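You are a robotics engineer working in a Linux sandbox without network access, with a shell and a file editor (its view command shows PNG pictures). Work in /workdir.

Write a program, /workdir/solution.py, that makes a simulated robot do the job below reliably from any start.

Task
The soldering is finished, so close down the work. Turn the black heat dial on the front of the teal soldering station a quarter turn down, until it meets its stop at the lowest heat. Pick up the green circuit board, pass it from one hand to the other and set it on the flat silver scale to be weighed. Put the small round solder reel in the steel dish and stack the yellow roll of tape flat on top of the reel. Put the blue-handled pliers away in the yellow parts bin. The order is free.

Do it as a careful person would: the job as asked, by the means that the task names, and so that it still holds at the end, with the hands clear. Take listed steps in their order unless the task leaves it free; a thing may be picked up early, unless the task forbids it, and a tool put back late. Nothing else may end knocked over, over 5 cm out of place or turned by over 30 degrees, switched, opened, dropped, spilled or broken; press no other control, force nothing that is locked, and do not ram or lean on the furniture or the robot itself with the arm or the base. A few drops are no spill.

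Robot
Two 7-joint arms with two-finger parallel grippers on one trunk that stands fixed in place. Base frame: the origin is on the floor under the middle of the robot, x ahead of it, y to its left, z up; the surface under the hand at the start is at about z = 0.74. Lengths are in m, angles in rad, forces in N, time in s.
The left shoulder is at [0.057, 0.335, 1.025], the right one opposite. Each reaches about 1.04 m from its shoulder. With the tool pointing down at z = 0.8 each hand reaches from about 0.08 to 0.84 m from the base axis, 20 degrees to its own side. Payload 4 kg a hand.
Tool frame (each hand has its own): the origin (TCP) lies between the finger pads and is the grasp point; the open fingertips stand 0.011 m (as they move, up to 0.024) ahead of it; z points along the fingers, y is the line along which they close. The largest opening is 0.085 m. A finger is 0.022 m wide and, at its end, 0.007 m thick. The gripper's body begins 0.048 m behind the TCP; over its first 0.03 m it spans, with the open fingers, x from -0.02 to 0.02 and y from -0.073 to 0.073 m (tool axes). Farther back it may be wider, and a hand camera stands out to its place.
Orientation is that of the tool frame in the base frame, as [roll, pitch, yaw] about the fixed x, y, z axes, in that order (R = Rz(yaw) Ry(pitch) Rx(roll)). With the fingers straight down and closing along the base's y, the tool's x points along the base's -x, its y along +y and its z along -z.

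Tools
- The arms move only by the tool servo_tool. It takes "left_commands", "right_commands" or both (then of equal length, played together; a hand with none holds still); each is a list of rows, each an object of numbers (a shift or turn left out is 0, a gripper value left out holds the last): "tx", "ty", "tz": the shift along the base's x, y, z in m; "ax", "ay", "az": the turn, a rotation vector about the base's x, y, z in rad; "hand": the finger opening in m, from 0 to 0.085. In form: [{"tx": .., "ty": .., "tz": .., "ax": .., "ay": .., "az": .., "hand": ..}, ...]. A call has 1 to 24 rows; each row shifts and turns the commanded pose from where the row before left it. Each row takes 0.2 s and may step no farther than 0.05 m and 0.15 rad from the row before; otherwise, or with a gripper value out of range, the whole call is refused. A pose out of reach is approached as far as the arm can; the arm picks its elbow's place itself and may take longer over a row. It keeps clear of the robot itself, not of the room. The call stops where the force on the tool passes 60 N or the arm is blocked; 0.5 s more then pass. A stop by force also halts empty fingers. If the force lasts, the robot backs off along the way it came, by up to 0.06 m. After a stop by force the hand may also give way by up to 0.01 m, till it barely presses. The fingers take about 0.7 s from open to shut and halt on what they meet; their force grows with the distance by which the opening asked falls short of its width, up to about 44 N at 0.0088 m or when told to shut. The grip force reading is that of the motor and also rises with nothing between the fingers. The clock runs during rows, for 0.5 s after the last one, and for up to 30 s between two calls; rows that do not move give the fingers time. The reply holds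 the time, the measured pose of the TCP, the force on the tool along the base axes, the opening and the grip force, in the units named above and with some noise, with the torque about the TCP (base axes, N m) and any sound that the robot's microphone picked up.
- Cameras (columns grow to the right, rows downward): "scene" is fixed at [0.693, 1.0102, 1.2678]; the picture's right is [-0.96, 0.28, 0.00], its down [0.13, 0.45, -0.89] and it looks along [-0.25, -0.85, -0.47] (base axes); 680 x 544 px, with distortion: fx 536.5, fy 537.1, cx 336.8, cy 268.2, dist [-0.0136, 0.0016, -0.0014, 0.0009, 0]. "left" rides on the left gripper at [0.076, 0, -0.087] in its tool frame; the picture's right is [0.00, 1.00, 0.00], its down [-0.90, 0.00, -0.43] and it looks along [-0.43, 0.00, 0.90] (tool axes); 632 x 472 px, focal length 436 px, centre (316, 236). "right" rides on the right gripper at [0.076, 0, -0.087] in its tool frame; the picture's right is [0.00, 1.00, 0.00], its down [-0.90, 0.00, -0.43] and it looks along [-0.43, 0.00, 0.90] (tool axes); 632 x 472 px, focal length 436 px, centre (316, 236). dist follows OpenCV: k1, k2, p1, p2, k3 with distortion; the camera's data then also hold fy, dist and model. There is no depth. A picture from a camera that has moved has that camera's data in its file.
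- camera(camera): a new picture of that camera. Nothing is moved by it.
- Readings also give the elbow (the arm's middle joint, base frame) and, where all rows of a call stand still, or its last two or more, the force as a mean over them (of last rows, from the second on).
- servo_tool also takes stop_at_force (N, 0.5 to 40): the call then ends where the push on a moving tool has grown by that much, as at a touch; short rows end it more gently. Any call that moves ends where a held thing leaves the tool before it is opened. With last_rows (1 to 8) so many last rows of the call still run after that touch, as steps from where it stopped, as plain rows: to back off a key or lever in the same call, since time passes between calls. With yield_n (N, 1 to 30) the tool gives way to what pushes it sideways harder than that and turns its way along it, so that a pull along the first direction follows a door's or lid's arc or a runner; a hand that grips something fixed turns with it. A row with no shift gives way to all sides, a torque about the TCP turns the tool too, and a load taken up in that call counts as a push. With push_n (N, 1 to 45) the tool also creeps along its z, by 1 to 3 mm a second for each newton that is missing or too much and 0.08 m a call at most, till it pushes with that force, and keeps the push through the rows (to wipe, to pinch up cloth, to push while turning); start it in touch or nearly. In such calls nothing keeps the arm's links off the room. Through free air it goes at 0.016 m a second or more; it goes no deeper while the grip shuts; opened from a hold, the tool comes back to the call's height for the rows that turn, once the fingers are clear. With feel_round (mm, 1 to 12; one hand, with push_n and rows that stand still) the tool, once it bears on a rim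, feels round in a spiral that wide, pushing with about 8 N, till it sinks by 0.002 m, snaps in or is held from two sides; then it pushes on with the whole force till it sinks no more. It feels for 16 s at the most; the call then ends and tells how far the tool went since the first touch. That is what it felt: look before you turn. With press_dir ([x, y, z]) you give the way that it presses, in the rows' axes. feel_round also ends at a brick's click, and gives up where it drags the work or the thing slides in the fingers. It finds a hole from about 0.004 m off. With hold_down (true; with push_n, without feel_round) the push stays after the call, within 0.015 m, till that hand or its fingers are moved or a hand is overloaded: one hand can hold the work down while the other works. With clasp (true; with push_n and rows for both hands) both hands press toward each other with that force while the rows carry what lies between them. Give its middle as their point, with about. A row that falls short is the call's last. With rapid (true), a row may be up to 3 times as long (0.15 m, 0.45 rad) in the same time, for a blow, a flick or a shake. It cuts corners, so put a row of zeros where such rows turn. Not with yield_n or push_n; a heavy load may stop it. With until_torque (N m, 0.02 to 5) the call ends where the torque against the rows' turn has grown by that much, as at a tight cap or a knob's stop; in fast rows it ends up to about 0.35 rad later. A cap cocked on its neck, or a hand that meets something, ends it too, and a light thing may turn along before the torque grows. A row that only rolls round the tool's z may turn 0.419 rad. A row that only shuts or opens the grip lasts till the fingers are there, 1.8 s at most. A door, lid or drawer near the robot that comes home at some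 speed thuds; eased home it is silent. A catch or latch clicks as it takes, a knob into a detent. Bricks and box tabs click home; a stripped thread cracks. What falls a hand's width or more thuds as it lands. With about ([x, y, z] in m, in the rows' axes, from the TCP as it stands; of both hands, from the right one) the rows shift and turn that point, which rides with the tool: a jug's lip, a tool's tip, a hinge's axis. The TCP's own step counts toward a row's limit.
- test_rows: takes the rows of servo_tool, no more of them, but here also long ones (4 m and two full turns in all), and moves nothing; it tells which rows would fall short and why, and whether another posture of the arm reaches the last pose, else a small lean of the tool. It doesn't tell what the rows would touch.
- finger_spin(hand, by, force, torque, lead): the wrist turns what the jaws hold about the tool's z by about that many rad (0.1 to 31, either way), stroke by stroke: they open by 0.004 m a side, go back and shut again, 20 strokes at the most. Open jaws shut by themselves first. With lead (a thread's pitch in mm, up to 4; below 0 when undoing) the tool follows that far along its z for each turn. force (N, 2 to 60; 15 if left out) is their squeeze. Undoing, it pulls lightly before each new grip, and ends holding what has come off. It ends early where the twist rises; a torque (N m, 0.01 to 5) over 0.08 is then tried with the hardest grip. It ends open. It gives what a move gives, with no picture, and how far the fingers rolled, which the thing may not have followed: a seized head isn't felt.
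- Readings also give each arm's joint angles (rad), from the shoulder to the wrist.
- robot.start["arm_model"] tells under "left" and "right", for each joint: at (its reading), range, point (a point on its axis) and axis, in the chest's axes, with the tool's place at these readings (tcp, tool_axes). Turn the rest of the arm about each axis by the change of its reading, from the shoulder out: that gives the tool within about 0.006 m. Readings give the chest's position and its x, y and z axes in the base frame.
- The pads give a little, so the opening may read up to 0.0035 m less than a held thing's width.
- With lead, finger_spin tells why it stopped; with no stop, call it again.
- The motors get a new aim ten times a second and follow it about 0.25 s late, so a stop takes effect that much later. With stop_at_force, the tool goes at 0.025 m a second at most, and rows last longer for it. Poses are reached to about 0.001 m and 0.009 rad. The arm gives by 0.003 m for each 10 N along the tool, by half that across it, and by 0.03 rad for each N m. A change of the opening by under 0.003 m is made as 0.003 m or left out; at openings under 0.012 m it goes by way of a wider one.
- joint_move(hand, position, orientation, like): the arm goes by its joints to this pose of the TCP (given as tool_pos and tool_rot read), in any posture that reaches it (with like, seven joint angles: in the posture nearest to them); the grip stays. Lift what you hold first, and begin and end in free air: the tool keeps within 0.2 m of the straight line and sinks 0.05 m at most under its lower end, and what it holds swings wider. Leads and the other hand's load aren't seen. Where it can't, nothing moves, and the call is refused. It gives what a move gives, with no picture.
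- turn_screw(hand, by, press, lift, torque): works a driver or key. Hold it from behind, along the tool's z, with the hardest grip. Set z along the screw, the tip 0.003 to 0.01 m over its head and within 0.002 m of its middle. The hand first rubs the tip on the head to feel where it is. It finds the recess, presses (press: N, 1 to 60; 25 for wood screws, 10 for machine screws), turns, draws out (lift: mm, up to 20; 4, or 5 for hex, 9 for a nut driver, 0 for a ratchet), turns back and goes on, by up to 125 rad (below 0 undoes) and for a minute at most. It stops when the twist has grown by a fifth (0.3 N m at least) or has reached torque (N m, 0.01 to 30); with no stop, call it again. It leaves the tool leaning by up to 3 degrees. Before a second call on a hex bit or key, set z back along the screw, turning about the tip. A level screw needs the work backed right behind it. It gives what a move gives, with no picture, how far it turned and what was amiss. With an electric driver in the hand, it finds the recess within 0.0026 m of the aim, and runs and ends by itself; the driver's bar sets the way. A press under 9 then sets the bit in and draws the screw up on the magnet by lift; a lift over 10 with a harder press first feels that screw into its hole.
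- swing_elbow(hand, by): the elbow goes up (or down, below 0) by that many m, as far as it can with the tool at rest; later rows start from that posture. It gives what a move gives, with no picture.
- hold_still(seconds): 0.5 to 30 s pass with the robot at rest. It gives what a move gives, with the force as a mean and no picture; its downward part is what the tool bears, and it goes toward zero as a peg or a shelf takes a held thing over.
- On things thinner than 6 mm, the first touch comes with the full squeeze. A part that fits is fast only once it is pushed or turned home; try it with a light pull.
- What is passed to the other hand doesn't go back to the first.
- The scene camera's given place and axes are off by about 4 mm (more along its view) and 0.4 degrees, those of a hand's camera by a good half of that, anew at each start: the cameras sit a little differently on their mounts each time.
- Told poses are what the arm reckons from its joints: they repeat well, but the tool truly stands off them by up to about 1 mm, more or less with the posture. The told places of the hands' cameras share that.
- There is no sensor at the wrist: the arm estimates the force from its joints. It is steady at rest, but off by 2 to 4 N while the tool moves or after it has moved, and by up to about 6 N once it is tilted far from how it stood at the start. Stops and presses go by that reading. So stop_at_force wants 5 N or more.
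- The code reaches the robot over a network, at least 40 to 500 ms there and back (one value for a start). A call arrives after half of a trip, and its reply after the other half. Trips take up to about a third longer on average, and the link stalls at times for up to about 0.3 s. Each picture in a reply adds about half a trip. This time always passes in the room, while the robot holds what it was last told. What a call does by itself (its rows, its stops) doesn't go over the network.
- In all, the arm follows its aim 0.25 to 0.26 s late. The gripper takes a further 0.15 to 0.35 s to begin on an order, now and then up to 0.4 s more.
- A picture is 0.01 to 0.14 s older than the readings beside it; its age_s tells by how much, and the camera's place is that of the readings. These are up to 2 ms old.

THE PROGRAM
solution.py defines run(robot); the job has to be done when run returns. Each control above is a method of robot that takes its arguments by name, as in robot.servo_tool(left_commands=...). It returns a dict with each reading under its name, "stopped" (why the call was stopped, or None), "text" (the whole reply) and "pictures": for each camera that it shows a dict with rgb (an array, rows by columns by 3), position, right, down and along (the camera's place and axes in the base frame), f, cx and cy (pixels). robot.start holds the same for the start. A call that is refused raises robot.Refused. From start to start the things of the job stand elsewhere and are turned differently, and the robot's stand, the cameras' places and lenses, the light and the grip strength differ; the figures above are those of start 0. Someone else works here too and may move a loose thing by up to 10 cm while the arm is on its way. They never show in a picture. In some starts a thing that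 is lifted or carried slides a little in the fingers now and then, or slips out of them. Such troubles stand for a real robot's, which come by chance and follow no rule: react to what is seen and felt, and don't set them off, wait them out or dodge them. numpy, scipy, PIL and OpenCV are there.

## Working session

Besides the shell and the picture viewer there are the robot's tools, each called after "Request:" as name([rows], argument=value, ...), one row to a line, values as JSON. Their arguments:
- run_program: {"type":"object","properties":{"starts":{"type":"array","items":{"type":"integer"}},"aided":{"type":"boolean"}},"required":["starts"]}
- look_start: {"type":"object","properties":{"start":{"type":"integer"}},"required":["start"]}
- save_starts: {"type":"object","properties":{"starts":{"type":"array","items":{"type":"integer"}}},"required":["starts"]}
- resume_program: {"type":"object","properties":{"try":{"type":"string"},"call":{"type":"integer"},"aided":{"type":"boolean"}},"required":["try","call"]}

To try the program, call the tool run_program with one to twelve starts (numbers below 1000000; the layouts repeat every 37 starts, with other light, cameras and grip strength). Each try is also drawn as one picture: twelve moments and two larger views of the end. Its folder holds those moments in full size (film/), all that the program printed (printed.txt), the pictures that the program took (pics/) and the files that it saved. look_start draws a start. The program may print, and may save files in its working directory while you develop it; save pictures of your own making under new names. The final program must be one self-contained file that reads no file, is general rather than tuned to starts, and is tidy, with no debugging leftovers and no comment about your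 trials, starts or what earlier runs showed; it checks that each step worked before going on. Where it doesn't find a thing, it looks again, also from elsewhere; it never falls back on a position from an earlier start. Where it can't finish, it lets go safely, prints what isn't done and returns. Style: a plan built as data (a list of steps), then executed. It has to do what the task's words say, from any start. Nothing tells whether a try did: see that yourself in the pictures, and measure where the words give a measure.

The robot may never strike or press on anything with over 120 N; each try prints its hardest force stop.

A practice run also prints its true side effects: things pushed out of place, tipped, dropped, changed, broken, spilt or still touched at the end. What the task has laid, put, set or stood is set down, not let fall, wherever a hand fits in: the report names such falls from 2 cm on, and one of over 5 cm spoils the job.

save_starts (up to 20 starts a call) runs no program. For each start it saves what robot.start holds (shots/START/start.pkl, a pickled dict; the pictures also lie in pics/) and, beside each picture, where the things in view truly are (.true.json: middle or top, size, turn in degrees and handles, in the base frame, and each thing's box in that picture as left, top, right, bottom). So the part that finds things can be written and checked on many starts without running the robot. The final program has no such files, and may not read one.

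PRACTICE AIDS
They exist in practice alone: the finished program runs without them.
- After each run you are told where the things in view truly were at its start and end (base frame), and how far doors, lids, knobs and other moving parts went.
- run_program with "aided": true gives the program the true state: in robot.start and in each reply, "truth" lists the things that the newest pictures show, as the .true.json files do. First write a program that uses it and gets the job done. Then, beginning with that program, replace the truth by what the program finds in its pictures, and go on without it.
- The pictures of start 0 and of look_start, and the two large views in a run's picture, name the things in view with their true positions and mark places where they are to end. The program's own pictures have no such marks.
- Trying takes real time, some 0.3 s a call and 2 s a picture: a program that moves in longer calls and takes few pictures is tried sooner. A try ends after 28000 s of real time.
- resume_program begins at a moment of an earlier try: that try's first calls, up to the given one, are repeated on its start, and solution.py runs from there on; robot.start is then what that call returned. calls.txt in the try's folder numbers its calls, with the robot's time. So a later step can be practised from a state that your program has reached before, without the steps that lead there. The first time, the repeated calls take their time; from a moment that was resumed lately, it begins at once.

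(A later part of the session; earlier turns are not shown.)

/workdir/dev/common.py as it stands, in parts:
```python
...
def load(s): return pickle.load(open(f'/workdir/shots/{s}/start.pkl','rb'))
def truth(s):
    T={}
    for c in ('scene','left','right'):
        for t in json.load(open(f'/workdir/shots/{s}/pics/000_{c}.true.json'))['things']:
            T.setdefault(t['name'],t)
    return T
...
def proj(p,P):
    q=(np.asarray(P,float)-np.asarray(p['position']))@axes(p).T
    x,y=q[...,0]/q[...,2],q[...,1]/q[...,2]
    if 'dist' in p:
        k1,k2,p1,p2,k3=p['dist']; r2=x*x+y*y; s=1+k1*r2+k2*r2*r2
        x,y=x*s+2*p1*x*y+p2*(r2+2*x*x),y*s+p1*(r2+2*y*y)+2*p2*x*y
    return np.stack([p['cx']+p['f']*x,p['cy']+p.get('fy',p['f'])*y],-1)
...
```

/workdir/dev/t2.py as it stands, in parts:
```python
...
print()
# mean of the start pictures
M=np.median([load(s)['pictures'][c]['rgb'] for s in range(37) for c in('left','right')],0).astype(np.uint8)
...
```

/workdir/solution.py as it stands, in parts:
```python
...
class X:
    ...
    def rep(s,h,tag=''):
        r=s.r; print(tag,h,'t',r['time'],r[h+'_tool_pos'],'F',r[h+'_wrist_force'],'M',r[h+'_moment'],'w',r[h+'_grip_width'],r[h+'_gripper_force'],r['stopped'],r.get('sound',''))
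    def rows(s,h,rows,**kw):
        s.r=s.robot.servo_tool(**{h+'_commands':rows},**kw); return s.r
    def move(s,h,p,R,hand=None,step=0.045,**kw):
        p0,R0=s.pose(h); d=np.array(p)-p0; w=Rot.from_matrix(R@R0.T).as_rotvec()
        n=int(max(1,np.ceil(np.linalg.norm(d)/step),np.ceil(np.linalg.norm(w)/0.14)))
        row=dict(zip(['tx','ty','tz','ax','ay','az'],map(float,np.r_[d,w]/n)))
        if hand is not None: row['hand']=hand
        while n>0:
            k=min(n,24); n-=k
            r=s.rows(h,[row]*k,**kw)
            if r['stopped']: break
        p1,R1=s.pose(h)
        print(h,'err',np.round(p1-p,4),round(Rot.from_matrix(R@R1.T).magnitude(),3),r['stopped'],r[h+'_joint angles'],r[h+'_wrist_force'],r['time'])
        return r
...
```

View /workdir/dev/a.png

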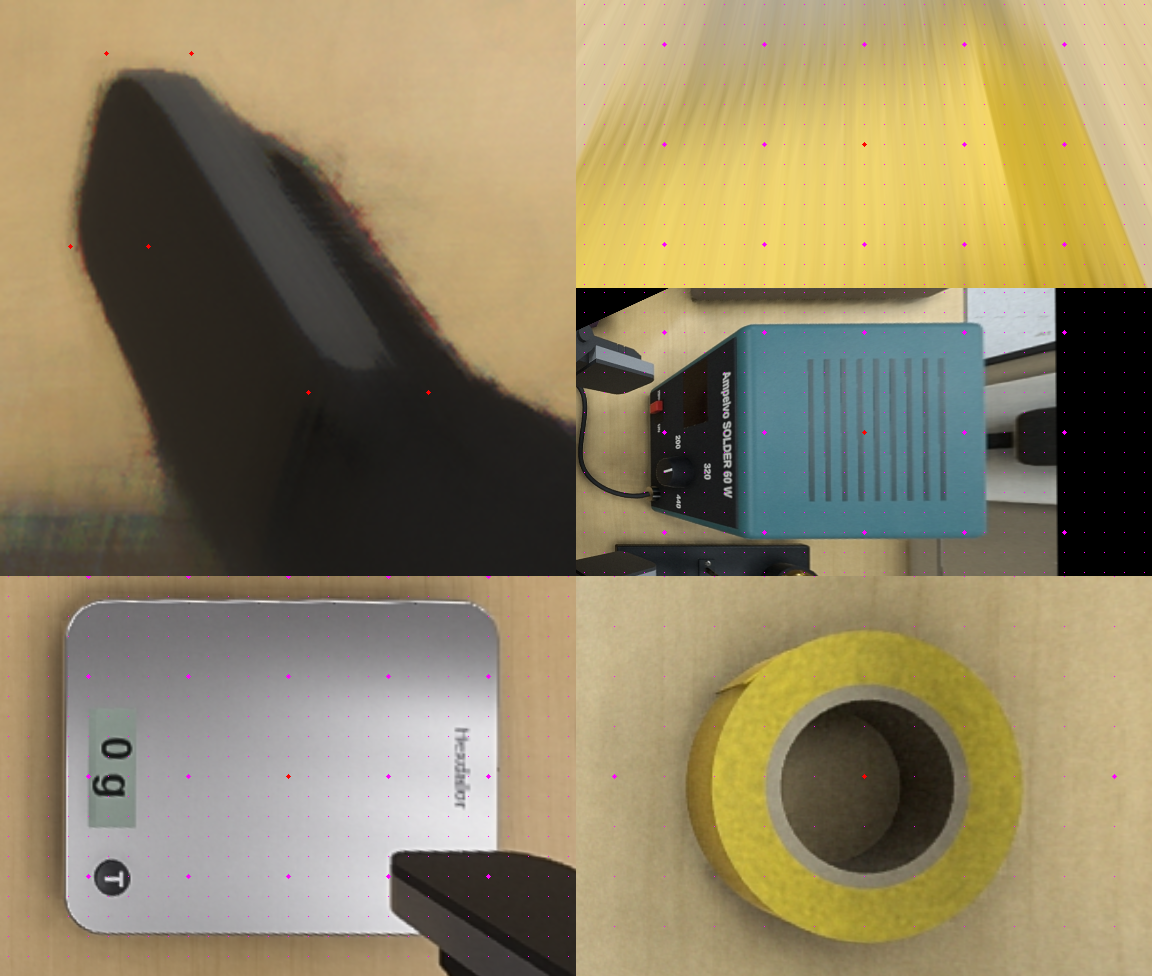

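```bash
cd /workdir/dev && cat > p1_head.py <<'E'
"""Close down a soldering bench with two arms.

The things are found in the hand cameras by fitting their shapes to colour and edges. Every step
of PLAN is carried out, checked by a fresh look, and tried again if the check fails.
"""
from dataclasses import dataclass, replace
from itertools import product
from typing import Callable, NamedTuple

import cv2
import numpy as np
from scipy.spatial.transform import Rotation

BENCH = 0.74
X, Y, UP = np.eye(3)
FULLY_OPEN = 0.085
deg = np.radians


class Trouble(Exception):
    """Something did not go as planned; the step may be tried again."""


# ------------------------------------------------------------------------------------- geometry

def turn(vector):
    return Rotation.from_rotvec(vector).as_matrix()


def heading(angle):
    return np.array([np.cos(angle), np.sin(angle), 0.0])


def bearing(vector):
    return float(np.arctan2(vector[1], vector[0]))


def wrap(angle, period=2 * np.pi):
    return (angle + period / 2) % period - period / 2


def apart(a, b):
    """Horizontal distance."""
    return np.hypot(a[..., 0] - b[..., 0], a[..., 1] - b[..., 1])


def ramp(value, zero, one):
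    return np.clip((value - zero) / (one - zero), 0.0, 1.0)


def steps(limit, step):
    """Evenly spaced values from -limit to limit, zero among them."""
    count = int(round(limit / step))
    return np.arange(-count, count + 1) * step


class Frame(NamedTuple):
    """A rigid pose, or a batch of them along the first axis."""
    pos: np.ndarray
    rot: np.ndarray

    def place(self, points):
        return points @ np.swapaxes(self.rot, -1, -2) + self.pos[..., None, :]

    def local(self, points):
        return (points - self.pos) @ self.rot

    def carry(self, other):
        return Frame(self.pos + self.rot @ other.pos, self.rot @ other.rot)

    def relative(self, other):
        return Frame(self.local(other.pos), self.rot.T @ other.rot)

    def nudged(self, twists, pivot):
        """Shifted by twists[..., :3] and turned by twists[..., 3:] about the pivot."""
        spin = turn(twists[..., 3:])
        return Frame(pivot + spin @ (self.pos - pivot) + twists[..., :3], spin @ self.rot)

    def pick(self, index):
        return Frame(self.pos[index], self.rot[index])

    @property
    def yaw(self):
        return bearing(self.rot[:, 0])

    @property
    def slant(self):
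        return float(np.arccos(np.clip(self.rot[2, 2], -1, 1)))


def upright(pos, yaw=0.0):
    return Frame(np.array(pos, float), turn(yaw * UP))


def shifts(*axes):
    return np.array([np.r_[axis, 0, 0, 0] for axis in axes]).reshape(-1, 6)


def turns(*axes):
    return np.array([np.r_[0, 0, 0, axis] for axis in axes]).reshape(-1, 6)


def box(xs, ys, zs):
    return np.array(list(product(xs, ys, zs)), float)


E
cat > p2_shapes.py <<'E'
# ------------------------------------------------------------------------ shapes of the things
# A thing's frame lies in the middle of its underside, with x along its length.

def circle(radius, height, count=48):
    angle = np.linspace(0, 2 * np.pi, count + 1)
    return np.c_[radius * np.cos(angle), radius * np.sin(angle), np.full(count + 1, height)]


def loop(corners, spacing):
    """A closed line through the corners, with points about this far apart."""
    corners = np.array(corners, float)
    pieces = [np.linspace(a, b, max(1, round(np.linalg.norm(b - a) / spacing)), endpoint=False)
              for a, b in zip(corners, np.roll(corners, -1, 0))]
    return np.vstack(pieces + [corners[:1]])


def rectangle(length, width, height, spacing, bevel=0.0):
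    x, y = length / 2, width / 2
    half = [(x, bevel - y), (x, y - bevel), (x - bevel, y), (bevel - x, y)] if bevel else [
        (x, -y), (x, y)]
    return loop([(s * a, s * b, height) for s in (1, -1) for a, b in half], spacing)


@dataclass(frozen=True, eq=False)
class Thing:
    """What a thing looks like. Its lines run with its colour on their left."""
    name: str
    tint: str
    lines: tuple
    height: float
    margin: float               # how far beside its lines the colour is tested
    period: float = 0.0         # the turn after which it looks the same; 0 if it is round
    solid: bool = False         # its sides have its colour too
    patches: tuple = ()         # (tint, points) that it also shows
    width: float = 0.0          # between the fingers that hold it

    def __post_init__(self):
        ends = np.concatenate([np.stack([line[:-1], line[1:]], 1) for line in self.lines])
        edge = ends.mean(1)
        along = ends[:, 1] - ends[:, 0]
        outward = np.cross(along, UP)
        outward /= np.linalg.norm(outward, axis=1, keepdims=True)
        body = np.vstack([edge] + [points for _, points in self.patches])
        body = np.vstack([body, body * [1, 1, 0]])
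        vars(self).update(ends=ends, edge=edge, outward=outward, body=body,
                          radius=float(np.hypot(*body[:, :2].T).max()))


def pliers_handle(side):
    profile = [(-0.086, 0.0160, 0.0250), (-0.076, 0.0143, 0.0269), (-0.052, 0.0147, 0.0274),
               (-0.028, 0.0134, 0.0266), (-0.010, 0.0110, 0.0248), (0.008, 0.0063, 0.0235),
               (0.016, 0.0085, 0.0210)]
    corners = [(x, side * inner, 0.008) for x, inner, _ in profile]
    corners += [(x, side * outer, 0.008) for x, _, outer in profile[::-1]]
    return loop(corners[::side], 0.009)


BIN_LENGTH, BIN_WIDTH, BIN_HEIGHT, BIN_FLOOR = 0.23, 0.15, 0.11, 0.003
BIN_RIM = [(-0.115, -0.075, 0.11), (0.055, -0.075, 0.11), (0.115, -0.075, 0.05),
           (0.115, 0.075, 0.05), (0.055, 0.075, 0.11), (-0.115, 0.075, 0.11)]
DISH_FLOOR = 0.014
PCB_LEVEL = 0.0095

REEL = Thing("solder reel", "grey", (circle(0.026, 0.022),), 0.022, 0.004, width=0.052,
             patches=(("grey", circle(0.012, 0.022, 8)),))
TAPE = Thing("roll of tape", "yellow", (circle(0.031, 0.019, 40), circle(0.0203, 0.019, 24)[::-1]),
             0.019, 0.004, width=0.062, patches=(("plain", circle(0.0175, 0.019, 12)),))
BOARD = Thing("circuit board", "green", (rectangle(0.07, 0.05, PCB_LEVEL, 0.004),), 0.023, 0.004,
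              np.pi, width=0.05, patches=(("green", rectangle(0.04, 0.02, PCB_LEVEL, 0.01)),))
PLIERS = Thing("pliers", "blue", (pliers_handle(1), pliers_handle(-1)), 0.016, 0.005, 2 * np.pi,
               width=0.051, patches=(("grey", box(np.linspace(0.04, 0.084, 5), (-0.005, 0.005),
                                                  (0.012,))),))
DISH = Thing("steel dish", "grey", (circle(0.075, 0.042, 72),), 0.042, 0.007,
             patches=(("grey", np.vstack([circle(r, DISH_FLOOR, 12) for r in (0.04, 0.055)])),))
BIN = Thing("parts bin", "yellow", (loop(BIN_RIM, 0.01),), BIN_HEIGHT, 0.008, 2 * np.pi, True,
            patches=(("yellow", rectangle(0.18, 0.1, BIN_FLOOR, 0.04)),))
SCALE = Thing("scale", "grey", (rectangle(0.218, 0.168, 0.018, 0.01, 0.014),), 0.018, 0.008, np.pi,
              patches=(("grey", rectangle(0.13, 0.1, 0.018, 0.03)),))
STATION = Thing("soldering station", "teal", (rectangle(0.12, 0.108, 0.09, 0.008),), 0.092, 0.007,
                np.pi, True, patches=(("teal", rectangle(0.06, 0.09, 0.092, 0.02)),))
THINGS = (REEL, TAPE, BOARD, PLIERS, DISH, BIN, SCALE, STATION)


# ----------------------------------------------------------------- shape of a hand (tool frame)

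def tip_reach(opening):
    """How far the fingertips stand ahead of the TCP; they swing forward as they close."""
    return np.sqrt(0.0575 ** 2 - (opening / 2 - 0.0057) ** 2) - 0.033


def finger_parts(opening):
    """Corners of the convex parts of both fingers."""
    gap, tip = opening / 2, tip_reach(opening)
    knuckle = 0.063 + 0.12 * opening
    links = [(gap - 0.001, tip - 0.038), (gap + 0.033, tip - 0.046), (knuckle, -0.074),
             (knuckle, -0.084), (0.01, -0.084)]
    parts = [box((-0.011, 0.011), (gap, gap + 0.0075), (tip, tip - 0.04)),
             box((-0.011, 0.011), (gap, gap + 0.0145), (tip - 0.007, tip - 0.04)),
             np.array([(x, y, z) for x in (-0.019, 0.019) for y, z in links])]
    return parts + [part * [1, -1, 1] for part in parts]


HAND_BODY = np.vstack([
    box((0.064, 0.082, 0.1), (-0.017, 0.017), (-0.083, -0.116)),        # camera
    box((-0.054,), (-0.02, 0.02), (-0.084, -0.121)),                    # box opposite it
    box((0.082,), (-0.048, 0, 0.048), (-0.135, -0.172)),                # wrist module
    *[circle(0.042, z, 8) for z in (-0.1, -0.15, -0.2, -0.25, -0.31)]])


def pad_edges():
    """Edges of the open finger pads that stand out against the bench."""
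    gap, tip = FULLY_OPEN / 2, tip_reach(FULLY_OPEN)
    lines = [np.linspace(a, b, 9) for a, b in (
        ((0.0092, gap + 0.006, tip - 0.0008), (0.0092, gap + 0.001, tip - 0.0008)),
        ((0.006, gap, tip), (-0.006, gap, tip)),
        ((-0.0108, gap, tip - 0.007), (-0.0108, gap, tip - 0.028)))]
    lines += [line[::-1] * [1, -1, 1] for line in lines]
    return np.concatenate([np.stack([line[:-1], line[1:]], 1) for line in lines])


E
cat > p3_vision.py <<'E'
# --------------------------------------------------------------------------------------- vision

TINTS = {
    "grey": lambda r, b, v: (ramp(np.hypot(r + 0.145, b - 0.3), 0.2, 0.11) * ramp(v, -1.5, -1.0)),
    "yellow": lambda r, b, v: ramp(b, -0.17, -0.33) * ramp(r, -0.25, -0.15),
    "plain": lambda r, b, v: ramp(b, -0.33, -0.17),
    "green": lambda r, b, v: ramp(r + 0.6 * b, -0.06, -0.2) * ramp(r, -0.14, -0.22)
    * ramp(b, 0.33, 0.25),
    "blue": lambda r, b, v: ramp(b, 0.45, 0.6) * ramp(r, -0.21, -0.28),
    "teal": lambda r, b, v: ramp(r, -0.28, -0.4) * ramp(b, 0.15, 0.27) * ramp(b, 0.58, 0.46),
    "dark": lambda r, b, v: ramp(v, -0.6, -1.0),
    "finger": lambda r, b, v: ramp(v, -0.1, -0.4),
    "clutter": lambda r, b, v: np.maximum(ramp(np.hypot(r, b), 0.14, 0.22), ramp(v, -0.6, -0.9)),
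}


class Sighting(NamedTuple):
    frame: Frame
    colour: float       # how well the colours match, up to 1
    edges: float        # the share of the visible outline that lies on an edge
    seen: float         # the share of the outline that is visible

    @property
    def merit(self):
        return self.colour + self.edges + 0.3 * self.seen


class View:
    """A hand camera's picture: log red/green, blue/green and brightness, relative to the bench."""

    def __init__(self, picture, wood=None):
        self.camera = Frame(np.array(picture["position"], float),
                            np.array([picture[k] for k in ("right", "down", "along")], float).T)
        self.focal = np.array([picture["f"], picture.get("fy", picture["f"])])
        self.centre = np.array([picture["cx"], picture["cy"]], float)
        light = np.log(cv2.GaussianBlur(picture["rgb"].astype(np.float32), (0, 0), 0.9) + 4)
        colour = light - light[..., 1:2] * np.float32([1, 0, 1])
        colour = colour[..., [0, 2, 1]]
        self.wood = self.bench_colour(colour[::3, ::3].reshape(-1, 3), wood)
        self.colour = (colour - self.wood).astype(np.float32)
        self.clear = np.zeros(colour.shape[:2], np.float32)
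        self.clear[2:-2, 2:-2] = 1
        self.tints = {}

    @staticmethod
    def bench_colour(pixels, known):
        red, blue, value = pixels.T
        if known is None:
            return np.median(pixels[(red > -0.03) & (abs(blue + 0.38) < 0.27) & (value > 4.3)], 0)
        wooden = (np.hypot(red - known[0], blue - known[1]) < 0.08) & (value > known[2] - 0.8)
        return np.median(pixels[wooden], 0) if wooden.mean() > 0.1 else known

    def pixels(self, points):
        local = self.camera.local(points)
        return local[..., :2] / np.maximum(local[..., 2:], 0.005) * self.focal + self.centre

    def on_plane(self, pixel, point, normal):
        """Where the ray through a pixel meets a plane."""
        ray = self.camera.rot @ np.r_[(pixel - self.centre) / self.focal, 1.0]
        return self.camera.pos + ray * ((point - self.camera.pos) @ normal) / (ray @ normal)

    @staticmethod
    def read(layer, pixels):
        flat = pixels.reshape(-1, 2).astype(np.float32)
        grid = np.pad(flat, ((0, -len(flat) % 1024), (0, 0))).reshape(-1, 1024, 2)
        values = cv2.remap(layer, grid, None, cv2.INTER_LINEAR)
        return values.reshape(-1, *layer.shape[2:])[:len(flat)].reshape(
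            pixels.shape[:-1] + layer.shape[2:])

    def tint(self, name):
        if name not in self.tints:
            self.tints[name] = TINTS[name](*cv2.split(self.colour)).astype(np.float32)
        return self.tints[name]

    def silhouette(self, points, grow):
        mask = np.zeros(self.clear.shape, np.uint8)
        hull = cv2.convexHull(np.clip(self.pixels(points), -5000, 5000).astype(np.int32))
        cv2.fillConvexPoly(mask, hull, 1)
        cv2.polylines(mask, [hull], True, 1, 2 * grow + 1)
        return mask > 0

    def hide(self, points, grow=5):
        self.clear[self.silhouette(points, grow)] = 0

    def mean_tint(self, name, points):
        pixels = self.pixels(points)
        clear = self.read(self.clear, pixels)
        return ((self.read(self.tint(name), pixels) * clear).sum(-1) + 0.005) / (clear.sum(-1) + 0.01)

    def colour_match(self, thing, frames, stride=1):
        """How well a thing's colour stops at its outline, and how much of that is in view."""
        edge, beside = thing.edge[::stride], thing.margin * thing.outward[::stride]
        inner, outer = (self.pixels(frames.place(edge + s * beside)) for s in (-1, 1))
        clear = self.read(self.clear, inner) * self.read(self.clear, outer)
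        inside, outside = (self.read(self.tint(thing.tint), p) for p in (inner, outer))
        if thing.solid:
            foot = self.pixels(frames.place((edge + beside) * [1, 1, 0]))
            hidden = 1 - self.read(self.clear, foot)
            outside = np.minimum(outside, self.read(self.tint(thing.tint), foot) + hidden)
        if thing.tint == "grey":
            contrast = self.read(self.colour, inner) - self.read(self.colour, outer)
            outside *= ramp(abs(contrast[..., 2]), 0.5, 0.0)
        match = (inside * (1 - outside) * clear).sum(-1) / (clear.sum(-1) + 1)
        for name, points in thing.patches:
            match *= 0.3 + 0.7 * self.mean_tint(name, frames.place(points))
        return match, clear.mean(-1)

    def edge_offsets(self, ends, tint, reach):
        """For each piece of an outline: its middle, normal, and the nearby edge's offset and weight."""
        ends = self.pixels(ends)
        middle, along = ends.mean(1), ends[:, 1] - ends[:, 0]
        normal = np.c_[-along[:, 1], along[:, 0]] / (np.hypot(*along.T)[:, None] + 1e-9)
        offsets = steps(reach + 3, 0.5)
        line = middle[:, None] + offsets[:, None] * normal[:, None]
        colour, share = self.read(self.colour, line), self.read(self.tint(tint), line)
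        contrast = np.linalg.norm((colour[:, 8:-4] - colour[:, 4:-8]) * [2, 2, 1], axis=-1)
        strength = contrast / (contrast + 0.15) * (0.25 + 0.75 * share[:, :-12]) * (
            1 - 0.6 * share[:, 12:])
        offsets = offsets[6:-6]
        best = (strength * (1 - 0.3 * (offsets / reach) ** 2)).argmax(1)
        near = abs(offsets - offsets[best, None]) <= 1.5
        sharp = near * contrast ** 3 + 1e-12
        rows = np.arange(len(ends))
        clear = self.read(self.clear, line[:, 3:-3]).min(1) > 0.99
        weight = ramp(contrast[rows, best], 0.04, 0.12) * ramp(strength[rows, best], 0.02, 0.2)
        return middle, normal, (sharp * offsets).sum(1) / sharp.sum(1), weight * clear, clear

    def snap(self, ends, tint, frame, freedom, reach, pivot=None):
        """Move a frame, by twists of about the sizes in freedom, till its outline lies on edges."""
        pivot = frame.place(ends.mean((0, 1))[None])[0] if pivot is None else pivot
        amount = np.zeros(len(freedom))
        for width in (reach, reach, max(reach / 2, 3), 3, 2.5):
            moved = frame.nudged(amount @ freedom, pivot)
            middle, normal, offset, weight, clear = self.edge_offsets(moved.place(ends), tint, width)
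            probes = frame.nudged((amount + 0.01 * np.eye(len(freedom))) @ freedom, pivot)
            slope = 100 * ((self.pixels(probes.place(ends.mean(1))) - middle) * normal).sum(-1).T
            step = np.zeros(len(freedom))
            for scale in (width, width / 2, width / 4, width / 4):
                trust = weight / (1 + ((offset - slope @ step) / scale) ** 2) ** 2 / 4
                step = np.linalg.solve(slope.T * trust @ slope + np.eye(len(freedom)),
                                       slope.T * trust @ offset - amount)
            amount += step
        fitting = weight * ramp(abs(offset - slope @ step), 2.0, 1.0)
        return frame.nudged(amount @ freedom, pivot), fitting.sum() / (clear.sum() + 1)

    def best_fit(self, thing, frames, freedom, least_seen=0.45):
        """The best of many candidate frames, snapped to the edges; None if none is in view."""
        if not len(frames.pos):
            return None
        scores = []
        for start in range(0, len(frames.pos), 4000):
            match, seen = self.colour_match(thing, frames.pick(slice(start, start + 4000)), 2)
            scores.append(match * (seen >= least_seen) * (0.7 + 0.3 * seen))
        scores = np.concatenate(scores)
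        sightings = []
        while len(sightings) < 4 and scores.max() > 0.1:
            rough = frames.pick(scores.argmax())
            turned = abs(frames.rot - rough.rot).max((1, 2)) > 0.3
            scores[(np.linalg.norm(frames.pos - rough.pos, axis=1) < 2 * thing.margin) & ~turned] = 0
            reach = self.focal[0] * thing.margin / np.linalg.norm(rough.pos - self.camera.pos)
            frame, edges = self.snap(thing.ends, thing.tint, rough, freedom, np.clip(reach, 4, 14))
            match, seen = self.colour_match(thing, frame)
            sightings.append(Sighting(frame, float(match), float(edges), float(seen)))
        return max(sightings, key=lambda sighting: sighting.merit, default=None)

    def find(self, thing, near, radius, level=BENCH):
        """Look for a thing that stands upright at this level, within the radius of a place."""
        span = steps(radius, thing.margin * (1.25 if thing.period else 0.9))
        spots = box(near[0] + span, near[1] + span, (level,))
        spots = spots[apart(spots, near) <= radius]
        probes = circle(0.6 * thing.radius, thing.edge[:, 2].mean(), 9)
        if thing is PLIERS:
            probes = circle(0.045, 0.008, 36)
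        share = self.read(self.tint(thing.tint) * self.clear, self.pixels(spots[:, None] + probes))
        spots = spots[share.mean(1) > {PLIERS: 0.04, TAPE: 0.1}.get(thing, 0.3)]
        count = max(1, int(thing.period * thing.radius / (1.6 * thing.margin)))
        rots = turn(np.outer(np.arange(count) * thing.period / count, UP))
        frames = Frame(np.repeat(spots, count, 0), np.tile(rots, (len(spots), 1, 1)))
        freedom = 0.01 * shifts(X, Y)
        if thing.period:
            freedom = np.vstack([freedom, 0.2 * turns(UP)])
        return self.best_fit(thing, frames, freedom)


def mount_error(views, tools):
    """Where a hand's camera truly sits, relative to its given place, from how its pads appear."""
    ends, errors = pad_edges(), []
    span = steps(0.007, 0.001)
    for view, tool in zip(views, tools):
        middle, normal, *_ = view.edge_offsets(tool.place(ends), "finger", 3)
        tried = tool.nudged(box(span, span, span) @ shifts(*view.camera.rot.T), tool.pos)
        pixels = view.pixels(tried.place(ends.mean(1)))
        inner, outer = (view.read(view.colour, pixels + s * normal)[..., 2] for s in (-2.5, 2.5))
        rough = tried.pick(np.clip(outer - inner, 0, 0.6).sum(1).argmax())
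        pads, support = view.snap(ends, "finger", rough, 0.01 * shifts(*view.camera.rot.T), 4)
        if support > 0.6:
            errors.append((tool.pos - pads.pos) @ view.camera.rot)
    return np.median(errors, 0) if errors else np.zeros(3)


E
cat > vt.py <<'E'
from common import *
import time
exec(open('p1_head.py').read()+open('p2_shapes.py').read()+open('p3_vision.py').read())
np.set_printoptions(precision=2,suppress=True,linewidth=200)
NAMES={REEL:'solder reel',TAPE:'insulating tape',BOARD:'servo power board',PLIERS:'pliers',DISH:'dish',BIN:'yellow parts bin',SCALE:'bench scale pan',STATION:'soldering heat dial'}
def true_frame(th,T):
    t=T.get(NAMES[th])
    if t is None: return None
    c=np.array(t.get('centre',t.get('top')),float); yaw=np.radians(t.get('yaw',0))
    if 'foot_top_z' in t and th is not BIN: c[2]-=th.height/2
    else: c[2]=BENCH
    if th is PLIERS: c+=0.0078*heading(yaw+np.pi/2)
    if th is SCALE: c[0]-=0.018; yaw=0
    if th is STATION: c+=[0.068,0.02,0]
    if th is BIN: yaw+=np.pi
    return upright(c,yaw)
def toolof(S,h): return Frame(np.array(S[h+'_tool_pos']),Rotation.from_euler('xyz',S[h+'_tool_rot']).as_matrix())
def draw(rgb,v,th,fr,col=(255,0,0)):
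    for u,w in v.pixels(fr.place(th.edge)): cv2.circle(rgb,(int(round(u)),int(round(w))),1,col,-1)
E
cat > t3.py <<'E'
exec(open('vt.py').read())
out={};E=[];tm={}
for s in range(37):
    S=load(s);T=truth(s)
    for h in('left','right'):
        v=View(S['pictures'][h]);tool=toolof(S,h)
        e=mount_error([v],[tool]);E.append(e)
        d=v.camera.rot@e; v.camera=Frame(v.camera.pos+d,v.camera.rot)
        for p in finger_parts(0.085): v.hide(tool.place(p))
        for th in THINGS:
            tf=true_frame(th,T)
            t0=time.time();g=v.find(th,np.array([0.6,0,0]),0.7);tm.setdefault(th.name,[]).append(time.time()-t0)
            if tf is None: continue
            vis=v.colour_match(th,tf)[1]
            if g is None:
                if vis>0.5: print('missed',s,h,th.name,vis)
                continue
            err=(g.frame.pos-tf.pos)[:2]*1000; ye=np.degrees(wrap(g.frame.yaw-tf.yaw,th.period)) if th.period else 0
            ok=np.hypot(*err)<12 and abs(ye)<10
            out.setdefault((th.name,ok),[]).append(np.r_[g.colour,g.edges,g.seen,err,ye,err-d[:2]*1000])
            if not ok and vis>0.55: print('wrong',s,h,th.name,round(vis,2),err,round(ye),np.array(g[1:]))
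E=np.array(E)*1000;print('mount',E.mean(0),E.std(0),abs(E).max(0),(abs(E).sum(1)==0).sum())
for k in sorted(out):
    a=np.array(out[k])
    if k[1]: print(k,len(a),'min',a[:,:3].min(0),'med',np.median(a[:,:3],0),'err',a[:,3:6].mean(0),a[:,3:6].std(0),'uncal',a[:,6:].mean(0),a[:,6:].std(0),'t',round(np.mean(tm[k[0]]),2))
    else: print(k,len(a),'worst',a[np.argsort(-a[:,0]-a[:,1])[:3],:3].tolist().__repr__()[:0],*a[np.argsort(-a[:,0]-a[:,1])[:3],:3])
E
time python3 t3.py
```

```text
mount [-0.16  0.45  0.67] [1.81 1.56 2.84] [5.05 4.21 7.46] 0
('circuit board', np.False_) 9 worst  [0.55 0.85 0.59] [0.16 0.86 0.5 ] [0.31 0.63 0.86]
('circuit board', np.True_) 54 min [0.26 0.86 0.42] med [0.85 0.97 0.82] err [-0.32 -0.44  0.11] [1.55 1.39 0.57] uncal [-1.09 -0.42] [2.51 2.13] t 0.19
('parts bin', np.False_) 15 worst  [0.9  0.77 0.43] [0.82 0.82 0.44] [0.76 0.87 0.45]
('parts bin', np.True_) 7 min [0.69 0.78 0.41] med [0.97 0.86 0.49] err [-1.54 -0.81  0.18] [1.03 1.59 0.8 ] uncal [-1.89  0.31] [1.68 2.74] t 0.1
('pliers', np.False_) 16 worst  [0.32 0.66 0.48] [0.35 0.55 0.44] [0.34 0.52 0.44]
('pliers', np.True_) 23 min [0.61 0.6  0.39] med [0.98 0.97 0.85] err [ 0.5  -0.53  0.02] [2.38 1.23 0.52] uncal [-0.47 -0.31] [2.88 2.07] t 0.48
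('roll of tape', np.False_) 40 worst  [0.44 0.63 0.42] [0.42 0.65 0.43] [0.37 0.61 0.47]
('roll of tape', True) 21 min [0.33 0.78 0.44] med [0.96 0.91 0.89] err [-0.05  1.03  0.  ] [1.65 2.27 0.  ] uncal [-0.76  0.5 ] [2.94 2.91] t 0.33
('scale', np.False_) 19 worst  [0.63 0.33 0.45] [0.64 0.27 0.46] [0.35 0.37 0.44]
('scale', np.True_) 37 min [0.98 0.78 0.74] med [0.98 0.98 0.82] err [-1.3   1.21  0.  ] [1.21 1.41 0.18] uncal [-2.05  1.01] [2.24 2.25] t 0.25
('solder reel', np.False_) 7 worst  [0.86 0.81 0.43] [0.65 0.59 0.47] [0.65 0.57 1.  ]
('solder reel', True) 67 min [0.93 0.92 0.46] med [0.97 0.98 1.  ] err [-0.64 -0.27  0.  ] [1.29 1.39 0.  ] uncal [-1.4  -0.11] [2.4  2.29] t 0.48
('soldering station', np.False_) 39 worst  [0.58 0.64 0.5 ] [0.58 0.63 0.48] [0.55 0.64 0.52]
('steel dish', np.False_) 29 worst  [0.7  0.41 0.45] [0.51 0.37 0.49] [0.54 0.32 0.48]
('steel dish', True) 22 min [0.96 0.92 0.38] med [0.97 0.97 0.53] err [-0.39 -0.43  0.  ] [1.16 1.73 0.  ] uncal [-0.83 -0.26] [2.65 2.45] t 0.15
real	2m39.915s
user	2m13.380s
sys	0m32.481s
```

```bash
cd /workdir/dev && python3 - <<'E'
s=open('p3_vision.py').read()
s=s.replace('''    def find(self, thing, near, radius, level=BENCH):
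        """Look for a thing that stands upright at this level, within the radius of a place."""
        span = steps(radius, thing.margin * (1.25 if thing.period else 0.9))
        spots = box(near[0] + span, near[1] + span, (level,))
        spots = spots[apart(spots, near) <= radius]
''','''    def find(self, thing, near, radius, ground, least_seen):
        """Look for an upright thing within the radius of a place; ground gives the level of spots."""
        span = steps(radius, thing.margin * (1.25 if thing.period else 0.9))
        spots = box(near[0] + span, near[1] + span, (BENCH,))
        spots = spots[apart(spots, near) <= radius]
        spots[:, 2] = ground(spots)
''')
s=s.replace('''        freedom = 0.01 * shifts(X, Y)
        if thing.period:
            freedom = np.vstack([freedom, 0.2 * turns(UP)])
        return self.best_fit(thing, frames, freedom)
''','''        return self.best_fit(thing, frames, sliding(thing), least_seen)


def sliding(thing):
    """The ways in which a thing can move on a flat top."""
    return np.vstack([0.01 * shifts(X, Y)] + [0.2 * turns(UP)] * bool(thing.period))
''')
s=s.replace("def best_fit(self, thing, frames, freedom, least_seen=0.45):","def best_fit(self, thing, frames, freedom, least_seen):")
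s=s.replace('''        return self.colour + self.edges + 0.3 * self.seen
''','''        return self.colour + self.edges + 0.3 * self.seen

    @property
    def sure(self):
        return self.colour > 0.55 and self.edges > 0.6 and self.colour + self.edges > 1.4
''')
s=s.replace('''def mount_error(views, tools):''','''def mount_error(views):''').replace('''    for view, tool in zip(views, tools):
''','''    for view in views:
        tool = view.tool
''')
s=s.replace("def __init__(self, picture, wood=None):\n","def __init__(self, picture, tool, wood=None):\n        self.tool = tool\n")
open('p3_vision.py','w').write(s)
E
cat > p4_arm.py <<'E'
# ----------------------------------------------------------------------------------------- arms

WRIST_LENGTH = 0.3095           # from the wrist's middle to the TCP
STRETCH = (0.254, 0.726)        # usable distances from shoulder to wrist
CAMERA_SLANT = deg(25.5)        # the tool's tilt at which its camera looks straight down
TRAVEL_HEIGHT = 0.94
SQUEEZE = 0.012                 # how far under a thing's width the fingers are told to close


@dataclass(frozen=True, eq=False)
class Pose:
    """A pose of the TCP. With no tilt or roll the fingers point down.

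    yaw is the bearing of the camera's side and counts whole turns of the wrist;
    tilt swings the fingers toward that side, roll swings them along their closing line.
    """
    pos: np.ndarray
    yaw: float
    tilt: float = 0.0
    roll: float = 0.0

    @property
    def frame(self):
        angles = [self.yaw, -self.tilt, np.pi + self.roll]
        return Frame(self.pos, Rotation.from_euler("ZYX", angles).as_matrix())

    def shifted(self, shift):
        return replace(self, pos=self.pos + shift)

    def at_height(self, height):
        return self.shifted((height - self.pos[2]) * UP)

    def toward(self, other, share):
        return Pose(*(a + (b - a) * share for a, b in zip(vars(self).values(), vars(other).values())))

    def turn_to(self, other):
        return abs(other.yaw - self.yaw) + np.hypot(other.tilt - self.tilt, other.roll - self.roll)


def lean(up):
    """Tilt and roll of a tool in whose axes this vector points up."""
    return float(np.arcsin(np.clip(up[0], -1, 1))), float(np.arctan2(-up[1], -up[2]))


def tool_with(point, at, yaw, tilt=0.0, roll=0.0):
    """The pose in which a point of the tool frame lies at a place."""
    pose = Pose(np.array(at, float), yaw, tilt, roll)
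    return pose.shifted(-pose.frame.rot @ point)


class Link:
    """The robot and its newest readings."""

    def __init__(self, robot):
        self.robot, self.readings = robot, robot.start

    def call(self, tool, **arguments):
        try:
            reply = getattr(self.robot, tool)(**arguments)
        except self.robot.Refused as refusal:
            raise Trouble(f"{tool} was refused: {refusal}") from refusal
        if "left_tool_pos" in reply:
            self.readings = reply
        return reply


class Arm:
    def __init__(self, link, name, side):
        self.link, self.name, self.side = link, name, side
        start = link.robot.start
        self.shoulder = np.add(start["chest position"], start["arm_model"][name]["point"][1])
        self.yaw = bearing(self.tool.pos - self.shoulder) - side * self.reading("joint angles")[6]
        self.mount = np.zeros(3)    # correction of the camera's place, in its own axes
        self.wood = None            # the bench's colour in its camera
        self.load = None            # the thing that it holds ...
        self.hold = None            # ... and that thing's frame in the tool frame

    def reading(self, key):
        return self.link.readings[f"{self.name}_{key}"]

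    @property
    def tool(self):
        rot = Rotation.from_euler("xyz", self.reading("tool_rot")).as_matrix()
        return Frame(np.array(self.reading("tool_pos"), float), rot)

    @property
    def pose(self):
        tool = self.tool
        return Pose(tool.pos, self.yaw + wrap(tool.yaw - self.yaw), *lean(tool.rot[2]))

    @property
    def opening(self):
        return self.reading("grip_width")

    @property
    def carried(self):
        return self.tool.carry(self.hold)

    def to_wrist(self, pose):
        return pose.pos - WRIST_LENGTH * pose.frame.rot[:, 2] - self.shoulder

    def spin(self, pose):
        """How far the wrist is turned from the middle of its range."""
        return pose.yaw - bearing(pose.pos - self.shoulder)

    def strain(self, pose):
        """0 for an easy pose, more near the arm's limits, infinite beyond them."""
        stretch = np.linalg.norm(self.to_wrist(pose))
        if not (STRETCH[0] <= stretch <= STRETCH[1] and -3.4 < self.side * self.spin(pose) < 3.0):
            return np.inf
        return float(ramp(stretch, 0.69, STRETCH[1]) + ramp(stretch, 0.28, STRETCH[0])
                     + 2 * ramp(abs(self.spin(pose)), 2.2, 3.4))

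    def effort(self, pose):
        return self.strain(pose) + 0.1 * self.pose.turn_to(pose)

    def unwound(self, pose):
        """The same pose with the number of wrist turns that suits the arm best."""
        return min((replace(pose, yaw=pose.yaw - self.spin(pose) + wrap(self.spin(pose)) + whole)
                    for whole in (-2 * np.pi, 0, 2 * np.pi)), key=self.effort)

    def line(self, start, goal, shift, angle, ease=False):
        """Poses from start to goal, bent where needed to keep the wrist within reach."""
        length = max(np.linalg.norm(goal.pos - start.pos) / shift, start.turn_to(goal) / angle)
        count = max(1, int(np.ceil(length * (1.5 if ease else 1))))
        poses = []
        for share in np.arange(1, count) / count:
            pose = start.toward(goal, share * share * (3 - 2 * share) if ease else share)
            wrist = self.to_wrist(pose)
            out = np.hypot(*wrist[:2])
            limits = np.sqrt(np.maximum(np.square(STRETCH) - wrist[2] ** 2, 0))
            poses.append(pose.shifted((np.clip(out, *limits) - out) * heading(bearing(wrist))))
        return poses + [goal]

    def path(self, goals, shift, angle, ease=False):
        poses = [self.pose]
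        for goal in goals:
            poses += self.line(poses[-1], goal, shift, angle, ease)
        return poses

    @staticmethod
    def rows(poses):
        frames = [pose.frame for pose in poses]
        moves = [np.r_[b.pos - a.pos, Rotation.from_matrix(b.rot @ a.rot.T).as_rotvec()]
                 for a, b in zip(frames, frames[1:])]
        return [dict(zip(("tx", "ty", "tz", "ax", "ay", "az"), move.tolist())) for move in moves]

    def can_follow(self, goals):
        for coarse in (1, 2, 4, 8):
            rows = self.rows(self.path(goals, 0.1 * coarse, 0.5 * min(coarse, 3)))
            if len(rows) <= 24:
                break
        reply = self.link.call("test_rows", **{f"{self.name}_commands": rows[:24]})
        return f"{self.name} hand would fall short" not in reply

    def send(self, rows, **options):
        stopped = self.link.call("servo_tool", **{f"{self.name}_commands": rows}, **options)["stopped"]
        if self.load and stopped and not options:
            self.link.call("hold_still", seconds=1.0)
        return stopped

    def check_load(self):
        if self.load and self.opening < self.load.width - 0.75 * SQUEEZE:
            thing, where, self.load = self.load, self.carried.pos, None
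            raise Dropped(thing, where)

    def play(self, poses, opening=None, **options):
        """Run through poses; the reason of an early stop, or None."""
        fine = poses[:1]
        for pose in poses[1:]:
            parts = int(np.linalg.norm(pose.pos - fine[-1].pos) / 0.049) + 1
            fine += [fine[-1].toward(pose, (k + 1) / parts) for k in range(parts)]
        rows = self.rows(fine)
        if opening is not None:
            rows[0]["hand"] = float(opening)
        for first in range(0, len(rows), 24):
            stopped = self.send(rows[first:first + 24], **options)
            last = fine[first:first + 25]
            self.yaw = (last[0].yaw + last[-1].yaw) / 2
            self.yaw = self.pose.yaw
            self.check_load()
            if stopped:
                return stopped
        return None

    def move(self, *goals, opening=None, pace=1.0):
        gentle = self.load is not None
        shift, angle = (0.035, 0.11) if gentle else (0.045, 0.14)
        stopped = self.play(self.path(goals, pace * shift, angle, gentle), opening)
        pose = self.pose
        if stopped or np.linalg.norm(pose.pos - goals[-1].pos) > 0.008 or pose.turn_to(goals[-1]) > 0.08:
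            raise Trouble(f"the {self.name} arm did not get to its place ({stopped or 'out of reach'})")

    def creep(self, goal, force=7.0, step=0.004):
        """Go slowly toward the goal till something resists; how far it stays short of the goal."""
        short = np.inf
        for _ in range(3):
            if not self.play(self.path([goal], step, 0.03), stop_at_force=force):
                break
            before, short = short, np.linalg.norm(goal.pos - self.tool.pos)
            if short < 0.007 or before - short < 0.003:
                break
        return float(np.linalg.norm(goal.pos - self.tool.pos))

    def set_fingers(self, opening):
        self.send([{"hand": float(np.clip(opening, 0, FULLY_OPEN))}])

    def route(self, goal):
        """Up, across and down: the way of an empty hand."""
        here = self.pose
        if apart(here.pos, goal.pos) < 0.025 and here.turn_to(goal) < 0.3:
            return [goal]
        rise = [here.at_height(TRAVEL_HEIGHT)] * int(here.pos[2] < TRAVEL_HEIGHT - 0.005)
        over = [goal.at_height(TRAVEL_HEIGHT)] * int(goal.pos[2] < TRAVEL_HEIGHT - 0.005)
        return [self.within_reach(pose) for pose in rise + over] + [goal]

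    def within_reach(self, pose):
        return self.line(pose, pose.shifted(1e-4 * UP), 0.6e-4, 1)[0]

    def travel(self, goal, opening=None):
        route = self.route(goal)
        if opening is not None and self.tool.pos[2] < TRAVEL_HEIGHT - 0.05 and len(route) > 1:
            self.move(route.pop(0))
        self.move(*route, opening=opening)

    def park(self):
        place = np.array([0.33, 0.54 * self.side, 1.12])
        if np.linalg.norm(self.tool.pos - place) > 0.02:
            spin = np.clip(self.spin(self.pose), -1.6, 1.6)
            self.travel(Pose(place, bearing(place - self.shoulder) + spin), FULLY_OPEN)

    def raw_view(self, reply=None):
        reply = reply or self.link.call("camera", camera=self.name)
        view = View(reply["pictures"][self.name], self.tool, self.wood)
        if self.wood is None:
            self.wood = view.wood
        return view

    def adjust(self, view, opening):
        """Correct the view's camera place and mask the fingers in it."""
        view.camera = Frame(view.camera.pos + view.camera.rot @ self.mount, view.camera.rot)
        for part in finger_parts(opening):
            view.hide(view.tool.place(part), 3)
        return view

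    def look(self):
        return self.adjust(self.raw_view(), self.opening)


class Dropped(Trouble):
    def __init__(self, thing, where):
        super().__init__(f"the {thing.name} slipped out of the fingers")
        self.thing, self.where = thing, where


E
cat > p5_bench.py <<'E'
# ------------------------------------------------------------- what is known of the bench

BENCH_MIDDLE = np.array([0.55, 0.0, BENCH])
BENCH_RADIUS = 0.75

# (x, y to the arm's own side, z, tilt) of the places from which a hand surveys the bench
LOOKOUTS = ((0.36, 0.25, 1.17, deg(25)), (0.52, 0.2, 1.12, deg(52)))
MORE_LOOKOUTS = ((0.36, 0.0, 1.12, deg(20)), (0.58, 0.0, 1.08, deg(35)), (0.36, 0.5, 1.15, deg(25)),
                 (0.58, 0.42, 1.12, deg(35)))


def hand_points(opening):
    """Points all over a hand, in the tool frame."""
    share = np.linspace(0, 1, 5)[:, None, None, None]
    cloud = [(part[:, None] * share + part * (1 - share)).reshape(-1, 3)
             for part in finger_parts(opening)]
    return np.unique(np.round(np.vstack(cloud + [HAND_BODY]) / 0.002), axis=0) * 0.002


def outside(thing, frame, points):
    """How far points lie outside a thing's ground plan; negative within it."""
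    local = frame.local(points)
    if not thing.period:
        return np.hypot(local[..., 0], local[..., 1]) - thing.radius
    return (abs(local[..., :2]) - abs(thing.body[:, :2]).max(0)).max(-1)


class Bench:
    def __init__(self, robot):
        self.link = Link(robot)
        self.left, self.right = self.arms = Arm(self.link, "left", 1), Arm(self.link, "right", -1)
        self.places = {}        # thing -> its frame when it was last seen
        self.views = []
        self.misses = []        # tool poses at which a grip went wrong
        self.passed_to = None   # the arm that has been handed the board

    def other(self, arm):
        return self.right if arm is self.left else self.left

    def holder(self, thing):
        return next((arm for arm in self.arms if arm.load is thing), None)

    def take_turn(self, arm):
        if not self.other(arm).load:
            self.other(arm).park()

    def within(self, container, points, inset=0.0):
        if container not in self.places or self.holder(container):
            return np.zeros(np.shape(points)[:-1], bool)
        return outside(container, self.places[container], points) < -inset

    def ground(self, thing, spots):
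        """The level at which a thing would stand on these spots."""
        level = np.full(spots.shape[:-1], BENCH)
        if thing.width:
            for support, height in ((SCALE, SCALE.height), (DISH, DISH_FLOOR), (BIN, BIN_FLOOR)):
                level = np.where(self.within(support, spots), BENCH + height, level)
        if thing is TAPE and REEL in self.places:
            level = np.where(self.within(REEL, spots), self.places[REEL].pos[2] + REEL.height, level)
        return level

    def clearance(self, points, ignore=(), hollow=False):
        """The least distance from the points to the things whose places are known."""
        least = 1.0
        for thing, frame in self.places.items():
            if thing not in ignore and not self.holder(thing):
                side = outside(thing, frame, points)
                above = points[..., 2] - frame.pos[2] - thing.height
                if hollow and thing is BIN:
                    side = np.maximum(side, -side - 0.003)
                elif hollow and thing is DISH:
                    side = np.maximum(side, 0.4 * above - side - 0.002)
                least = min(least, np.maximum(side, above).min())
        return least

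    def clutter(self, points, thing=None):
        """For each point, whether all views that show it show something other than the bench."""
        taken = np.ones(points.shape[:-1])
        for view in self.views:
            layer = np.maximum(view.tint("clutter"), 1 - view.clear)
            taken = np.minimum(taken, 1 - view.read(1 - layer, view.pixels(points)))
        return taken

    # ---- looking

    def look(self, arm):
        view = arm.look()
        if arm.load:
            self.measure_hold(arm, view)
            view.hide(arm.carried.place(arm.load.body), 6)
        self.views = self.views[-9:] + [view]
        return view

    def measure_hold(self, arm, view):
        """See how the thing lies in the fingers; it can only slide and pivot between the pads."""
        thing, tool, believed = arm.load, arm.tool, arm.carried
        closing = tool.rot[:, 1]
        ways = np.vstack([shifts(np.cross(closing, UP), UP), turns(closing)])
        freedom = np.vstack([ways * np.c_[[0.005, 0.005, 0.1]], 0.001 * shifts(closing)])
        if thing.period:
            freedom = np.vstack([freedom, 0.02 * turns(UP)])
        pads = tool.pos + 0.012 * tool.rot[:, 2]
        twists = box(steps(0.018, 0.003), steps(0.015, 0.003), steps(0.6, 0.1)) @ ways
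        sighting = preferring(
            view.best_fit(thing, believed.nudged(np.zeros((1, 6)), pads), freedom, 0.2),
            view.best_fit(thing, believed.nudged(twists, pads), freedom, 0.2))
        if sighting:
            arm.hold = view.tool.relative(sighting.frame)
        return sighting

    def sight(self, view, thing, radius=0.14, least_seen=0.45):
        """Look for a thing in a view, at and around its last place."""
        known = self.places[thing]
        same = Frame(known.pos[None], known.rot[None])
        sighting = preferring(
            view.best_fit(thing, same, sliding(thing), 0.25),
            view.find(thing, known.pos, radius, lambda spots: self.ground(thing, spots), least_seen))
        if sighting:
            frame = sighting.frame
            yaw = known.yaw + wrap(frame.yaw - known.yaw, thing.period) if thing.period else 0.0
            self.places[thing] = upright(frame.pos, yaw)
        return sighting

    def survey(self, views, things):
        """Note the things that these views show well; the others are returned."""
        missing = []
        for thing in things:
            sightings = [view.find(thing, BENCH_MIDDLE, BENCH_RADIUS,
                                   lambda spots: self.ground(thing, spots), 0.65) for view in views]
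            sightings = [s for s in sightings if s and s.sure and s.seen > 0.6]
            if sightings:
                self.places[thing] = max(sightings, key=lambda s: s.merit).frame
            else:
                missing.append(thing)
        return missing

    def go_to_lookout(self, arm, lookout):
        x, y, z, tilt = lookout
        arm.travel(Pose(np.array([x, y * arm.side, z]), 0.0, tilt), FULLY_OPEN)

    def first_survey(self):
        raw = {arm: [arm.raw_view(self.link.robot.start)] for arm in self.arms}
        for lookout, arm in product(LOOKOUTS, self.arms):
            self.go_to_lookout(arm, lookout)
            raw[arm].append(arm.raw_view())
        for arm, views in raw.items():
            arm.mount = mount_error(views)
            self.views += [arm.adjust(view, FULLY_OPEN) for view in views]
        self.survey(self.views, THINGS)

    def search(self, thing):
        """Look all over the bench for a thing."""
        for lookout, arm in product(LOOKOUTS + MORE_LOOKOUTS, self.arms):
            if not arm.load:
                self.take_turn(arm)
                self.go_to_lookout(arm, lookout)
                if not self.survey([self.look(arm)], [thing]):
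                    return
        self.places.pop(thing, None)
        raise Trouble(f"the {thing.name} cannot be found")

    def view_from_above(self, point, distance, arms, swing=0.0):
        """Bring a camera to look down at a point; an arm that holds something keeps it level."""
        options = []
        for arm in arms:
            outward = bearing(point - arm.shoulder)
            tilts = [arm.pose.tilt] if arm.load else deg([25, 10, -5, 40, 55])
            for yaw, tilt in product([arm.pose.yaw, outward, outward - 1.2, outward + 1.2], tilts):
                aim = np.array([0.076, 0, -0.087]) + distance * np.array([-0.33, 0, 0.944])
                pose = arm.unwound(tool_with(aim, point, yaw + swing, tilt))
                cost = (arm.effort(pose) + abs(tilt - deg(20)) + 0.3 * apart(point, arm.shoulder)
                        + np.linalg.norm(pose.pos - arm.tool.pos))
                options.append((cost, arm, pose))
        arm, pose = self.choose(options, lambda arm, pose: arm.route(pose), "a place to look from")
        arm.travel(pose, None if arm.load else FULLY_OPEN)
        return self.look(arm)

    def choose(self, options, way, what):
        """The cheapest (cost, arm, pose) whose way the arm can follow."""
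        for cost, arm, pose in sorted(options, key=lambda option: option[0])[:25]:
            if np.isfinite(cost):
                self.take_turn(arm)
                if arm.can_follow(way(arm, pose)):
                    return arm, pose
        raise Trouble(f"no arm can reach {what}")

    def locate(self, thing):
        """Find a thing anew: from above its last place, from another side, then anywhere."""
        arms = [arm for arm in self.arms if arm.load] or self.arms
        if thing in self.places:
            for distance, swing in ((0.24 + thing.radius, 0.0), (0.4, 1.0)):
                view = self.view_from_above(self.places[thing].pos, distance, arms, swing)
                if self.sight(view, thing, 0.2):
                    return view
        self.search(thing)
        return self.views[-1]

    def place_of(self, thing):
        if thing not in self.places:
            self.search(thing)
        return self.places[thing]


def preferring(expected, other):
    """The sighting where the thing was expected, unless the other is clearly better; or None."""
    if other and other.sure and (not expected or other.merit > expected.merit + 0.1
                                 or not expected.sure):
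        return other
    return expected if expected and expected.sure else None


E
cat > p6_tasks.py <<'E'
# --------------------------------------------------------------------------- picking and placing

CARRY_LEVEL = BENCH + 0.05      # a carried thing's underside clears the small parts on the bench
FINGER_ROOM = 0.0145            # opening beyond a thing's width
TIP_CLEARANCE = 0.0025          # of the fingertips over the level on which a thing stands
PLIERS_GRIP = -0.005            # along the pliers, near their centre of weight
GIVER_GRIP, TAKER_GRIP = 0.019, 0.009   # to either side of the board's middle
TAKER_TILT = deg(55)


def grip_pose(thing, spot, yaw, tilt=0.0, roll=0.0):
    """Fingertips just clear of the ground, with the pads on both sides of a spot of the thing."""
    rise = TIP_CLEARANCE + 0.011 * abs(np.sin(tilt)) + (thing.width / 2 + 0.008) * abs(np.sin(roll))
    tip = spot + rise * UP + (0.0095 - rise) * np.tan(tilt) * heading(yaw)
    return tool_with(tip_reach(thing.width) * UP, tip, yaw, tilt, roll)


def grips(bench, thing, to_pass=False):
    """Ways to take a thing where it lies, each with a cost."""
    frame = bench.places[thing]
    if thing is BOARD:
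        sides = [(frame.yaw + end, GIVER_GRIP * to_pass * heading(frame.yaw + end))
                 for end in (0, np.pi)]
        leans = product(deg([0, -10, -20, -30] + [15, 30] * (not to_pass)), deg([0, -4, 4]))
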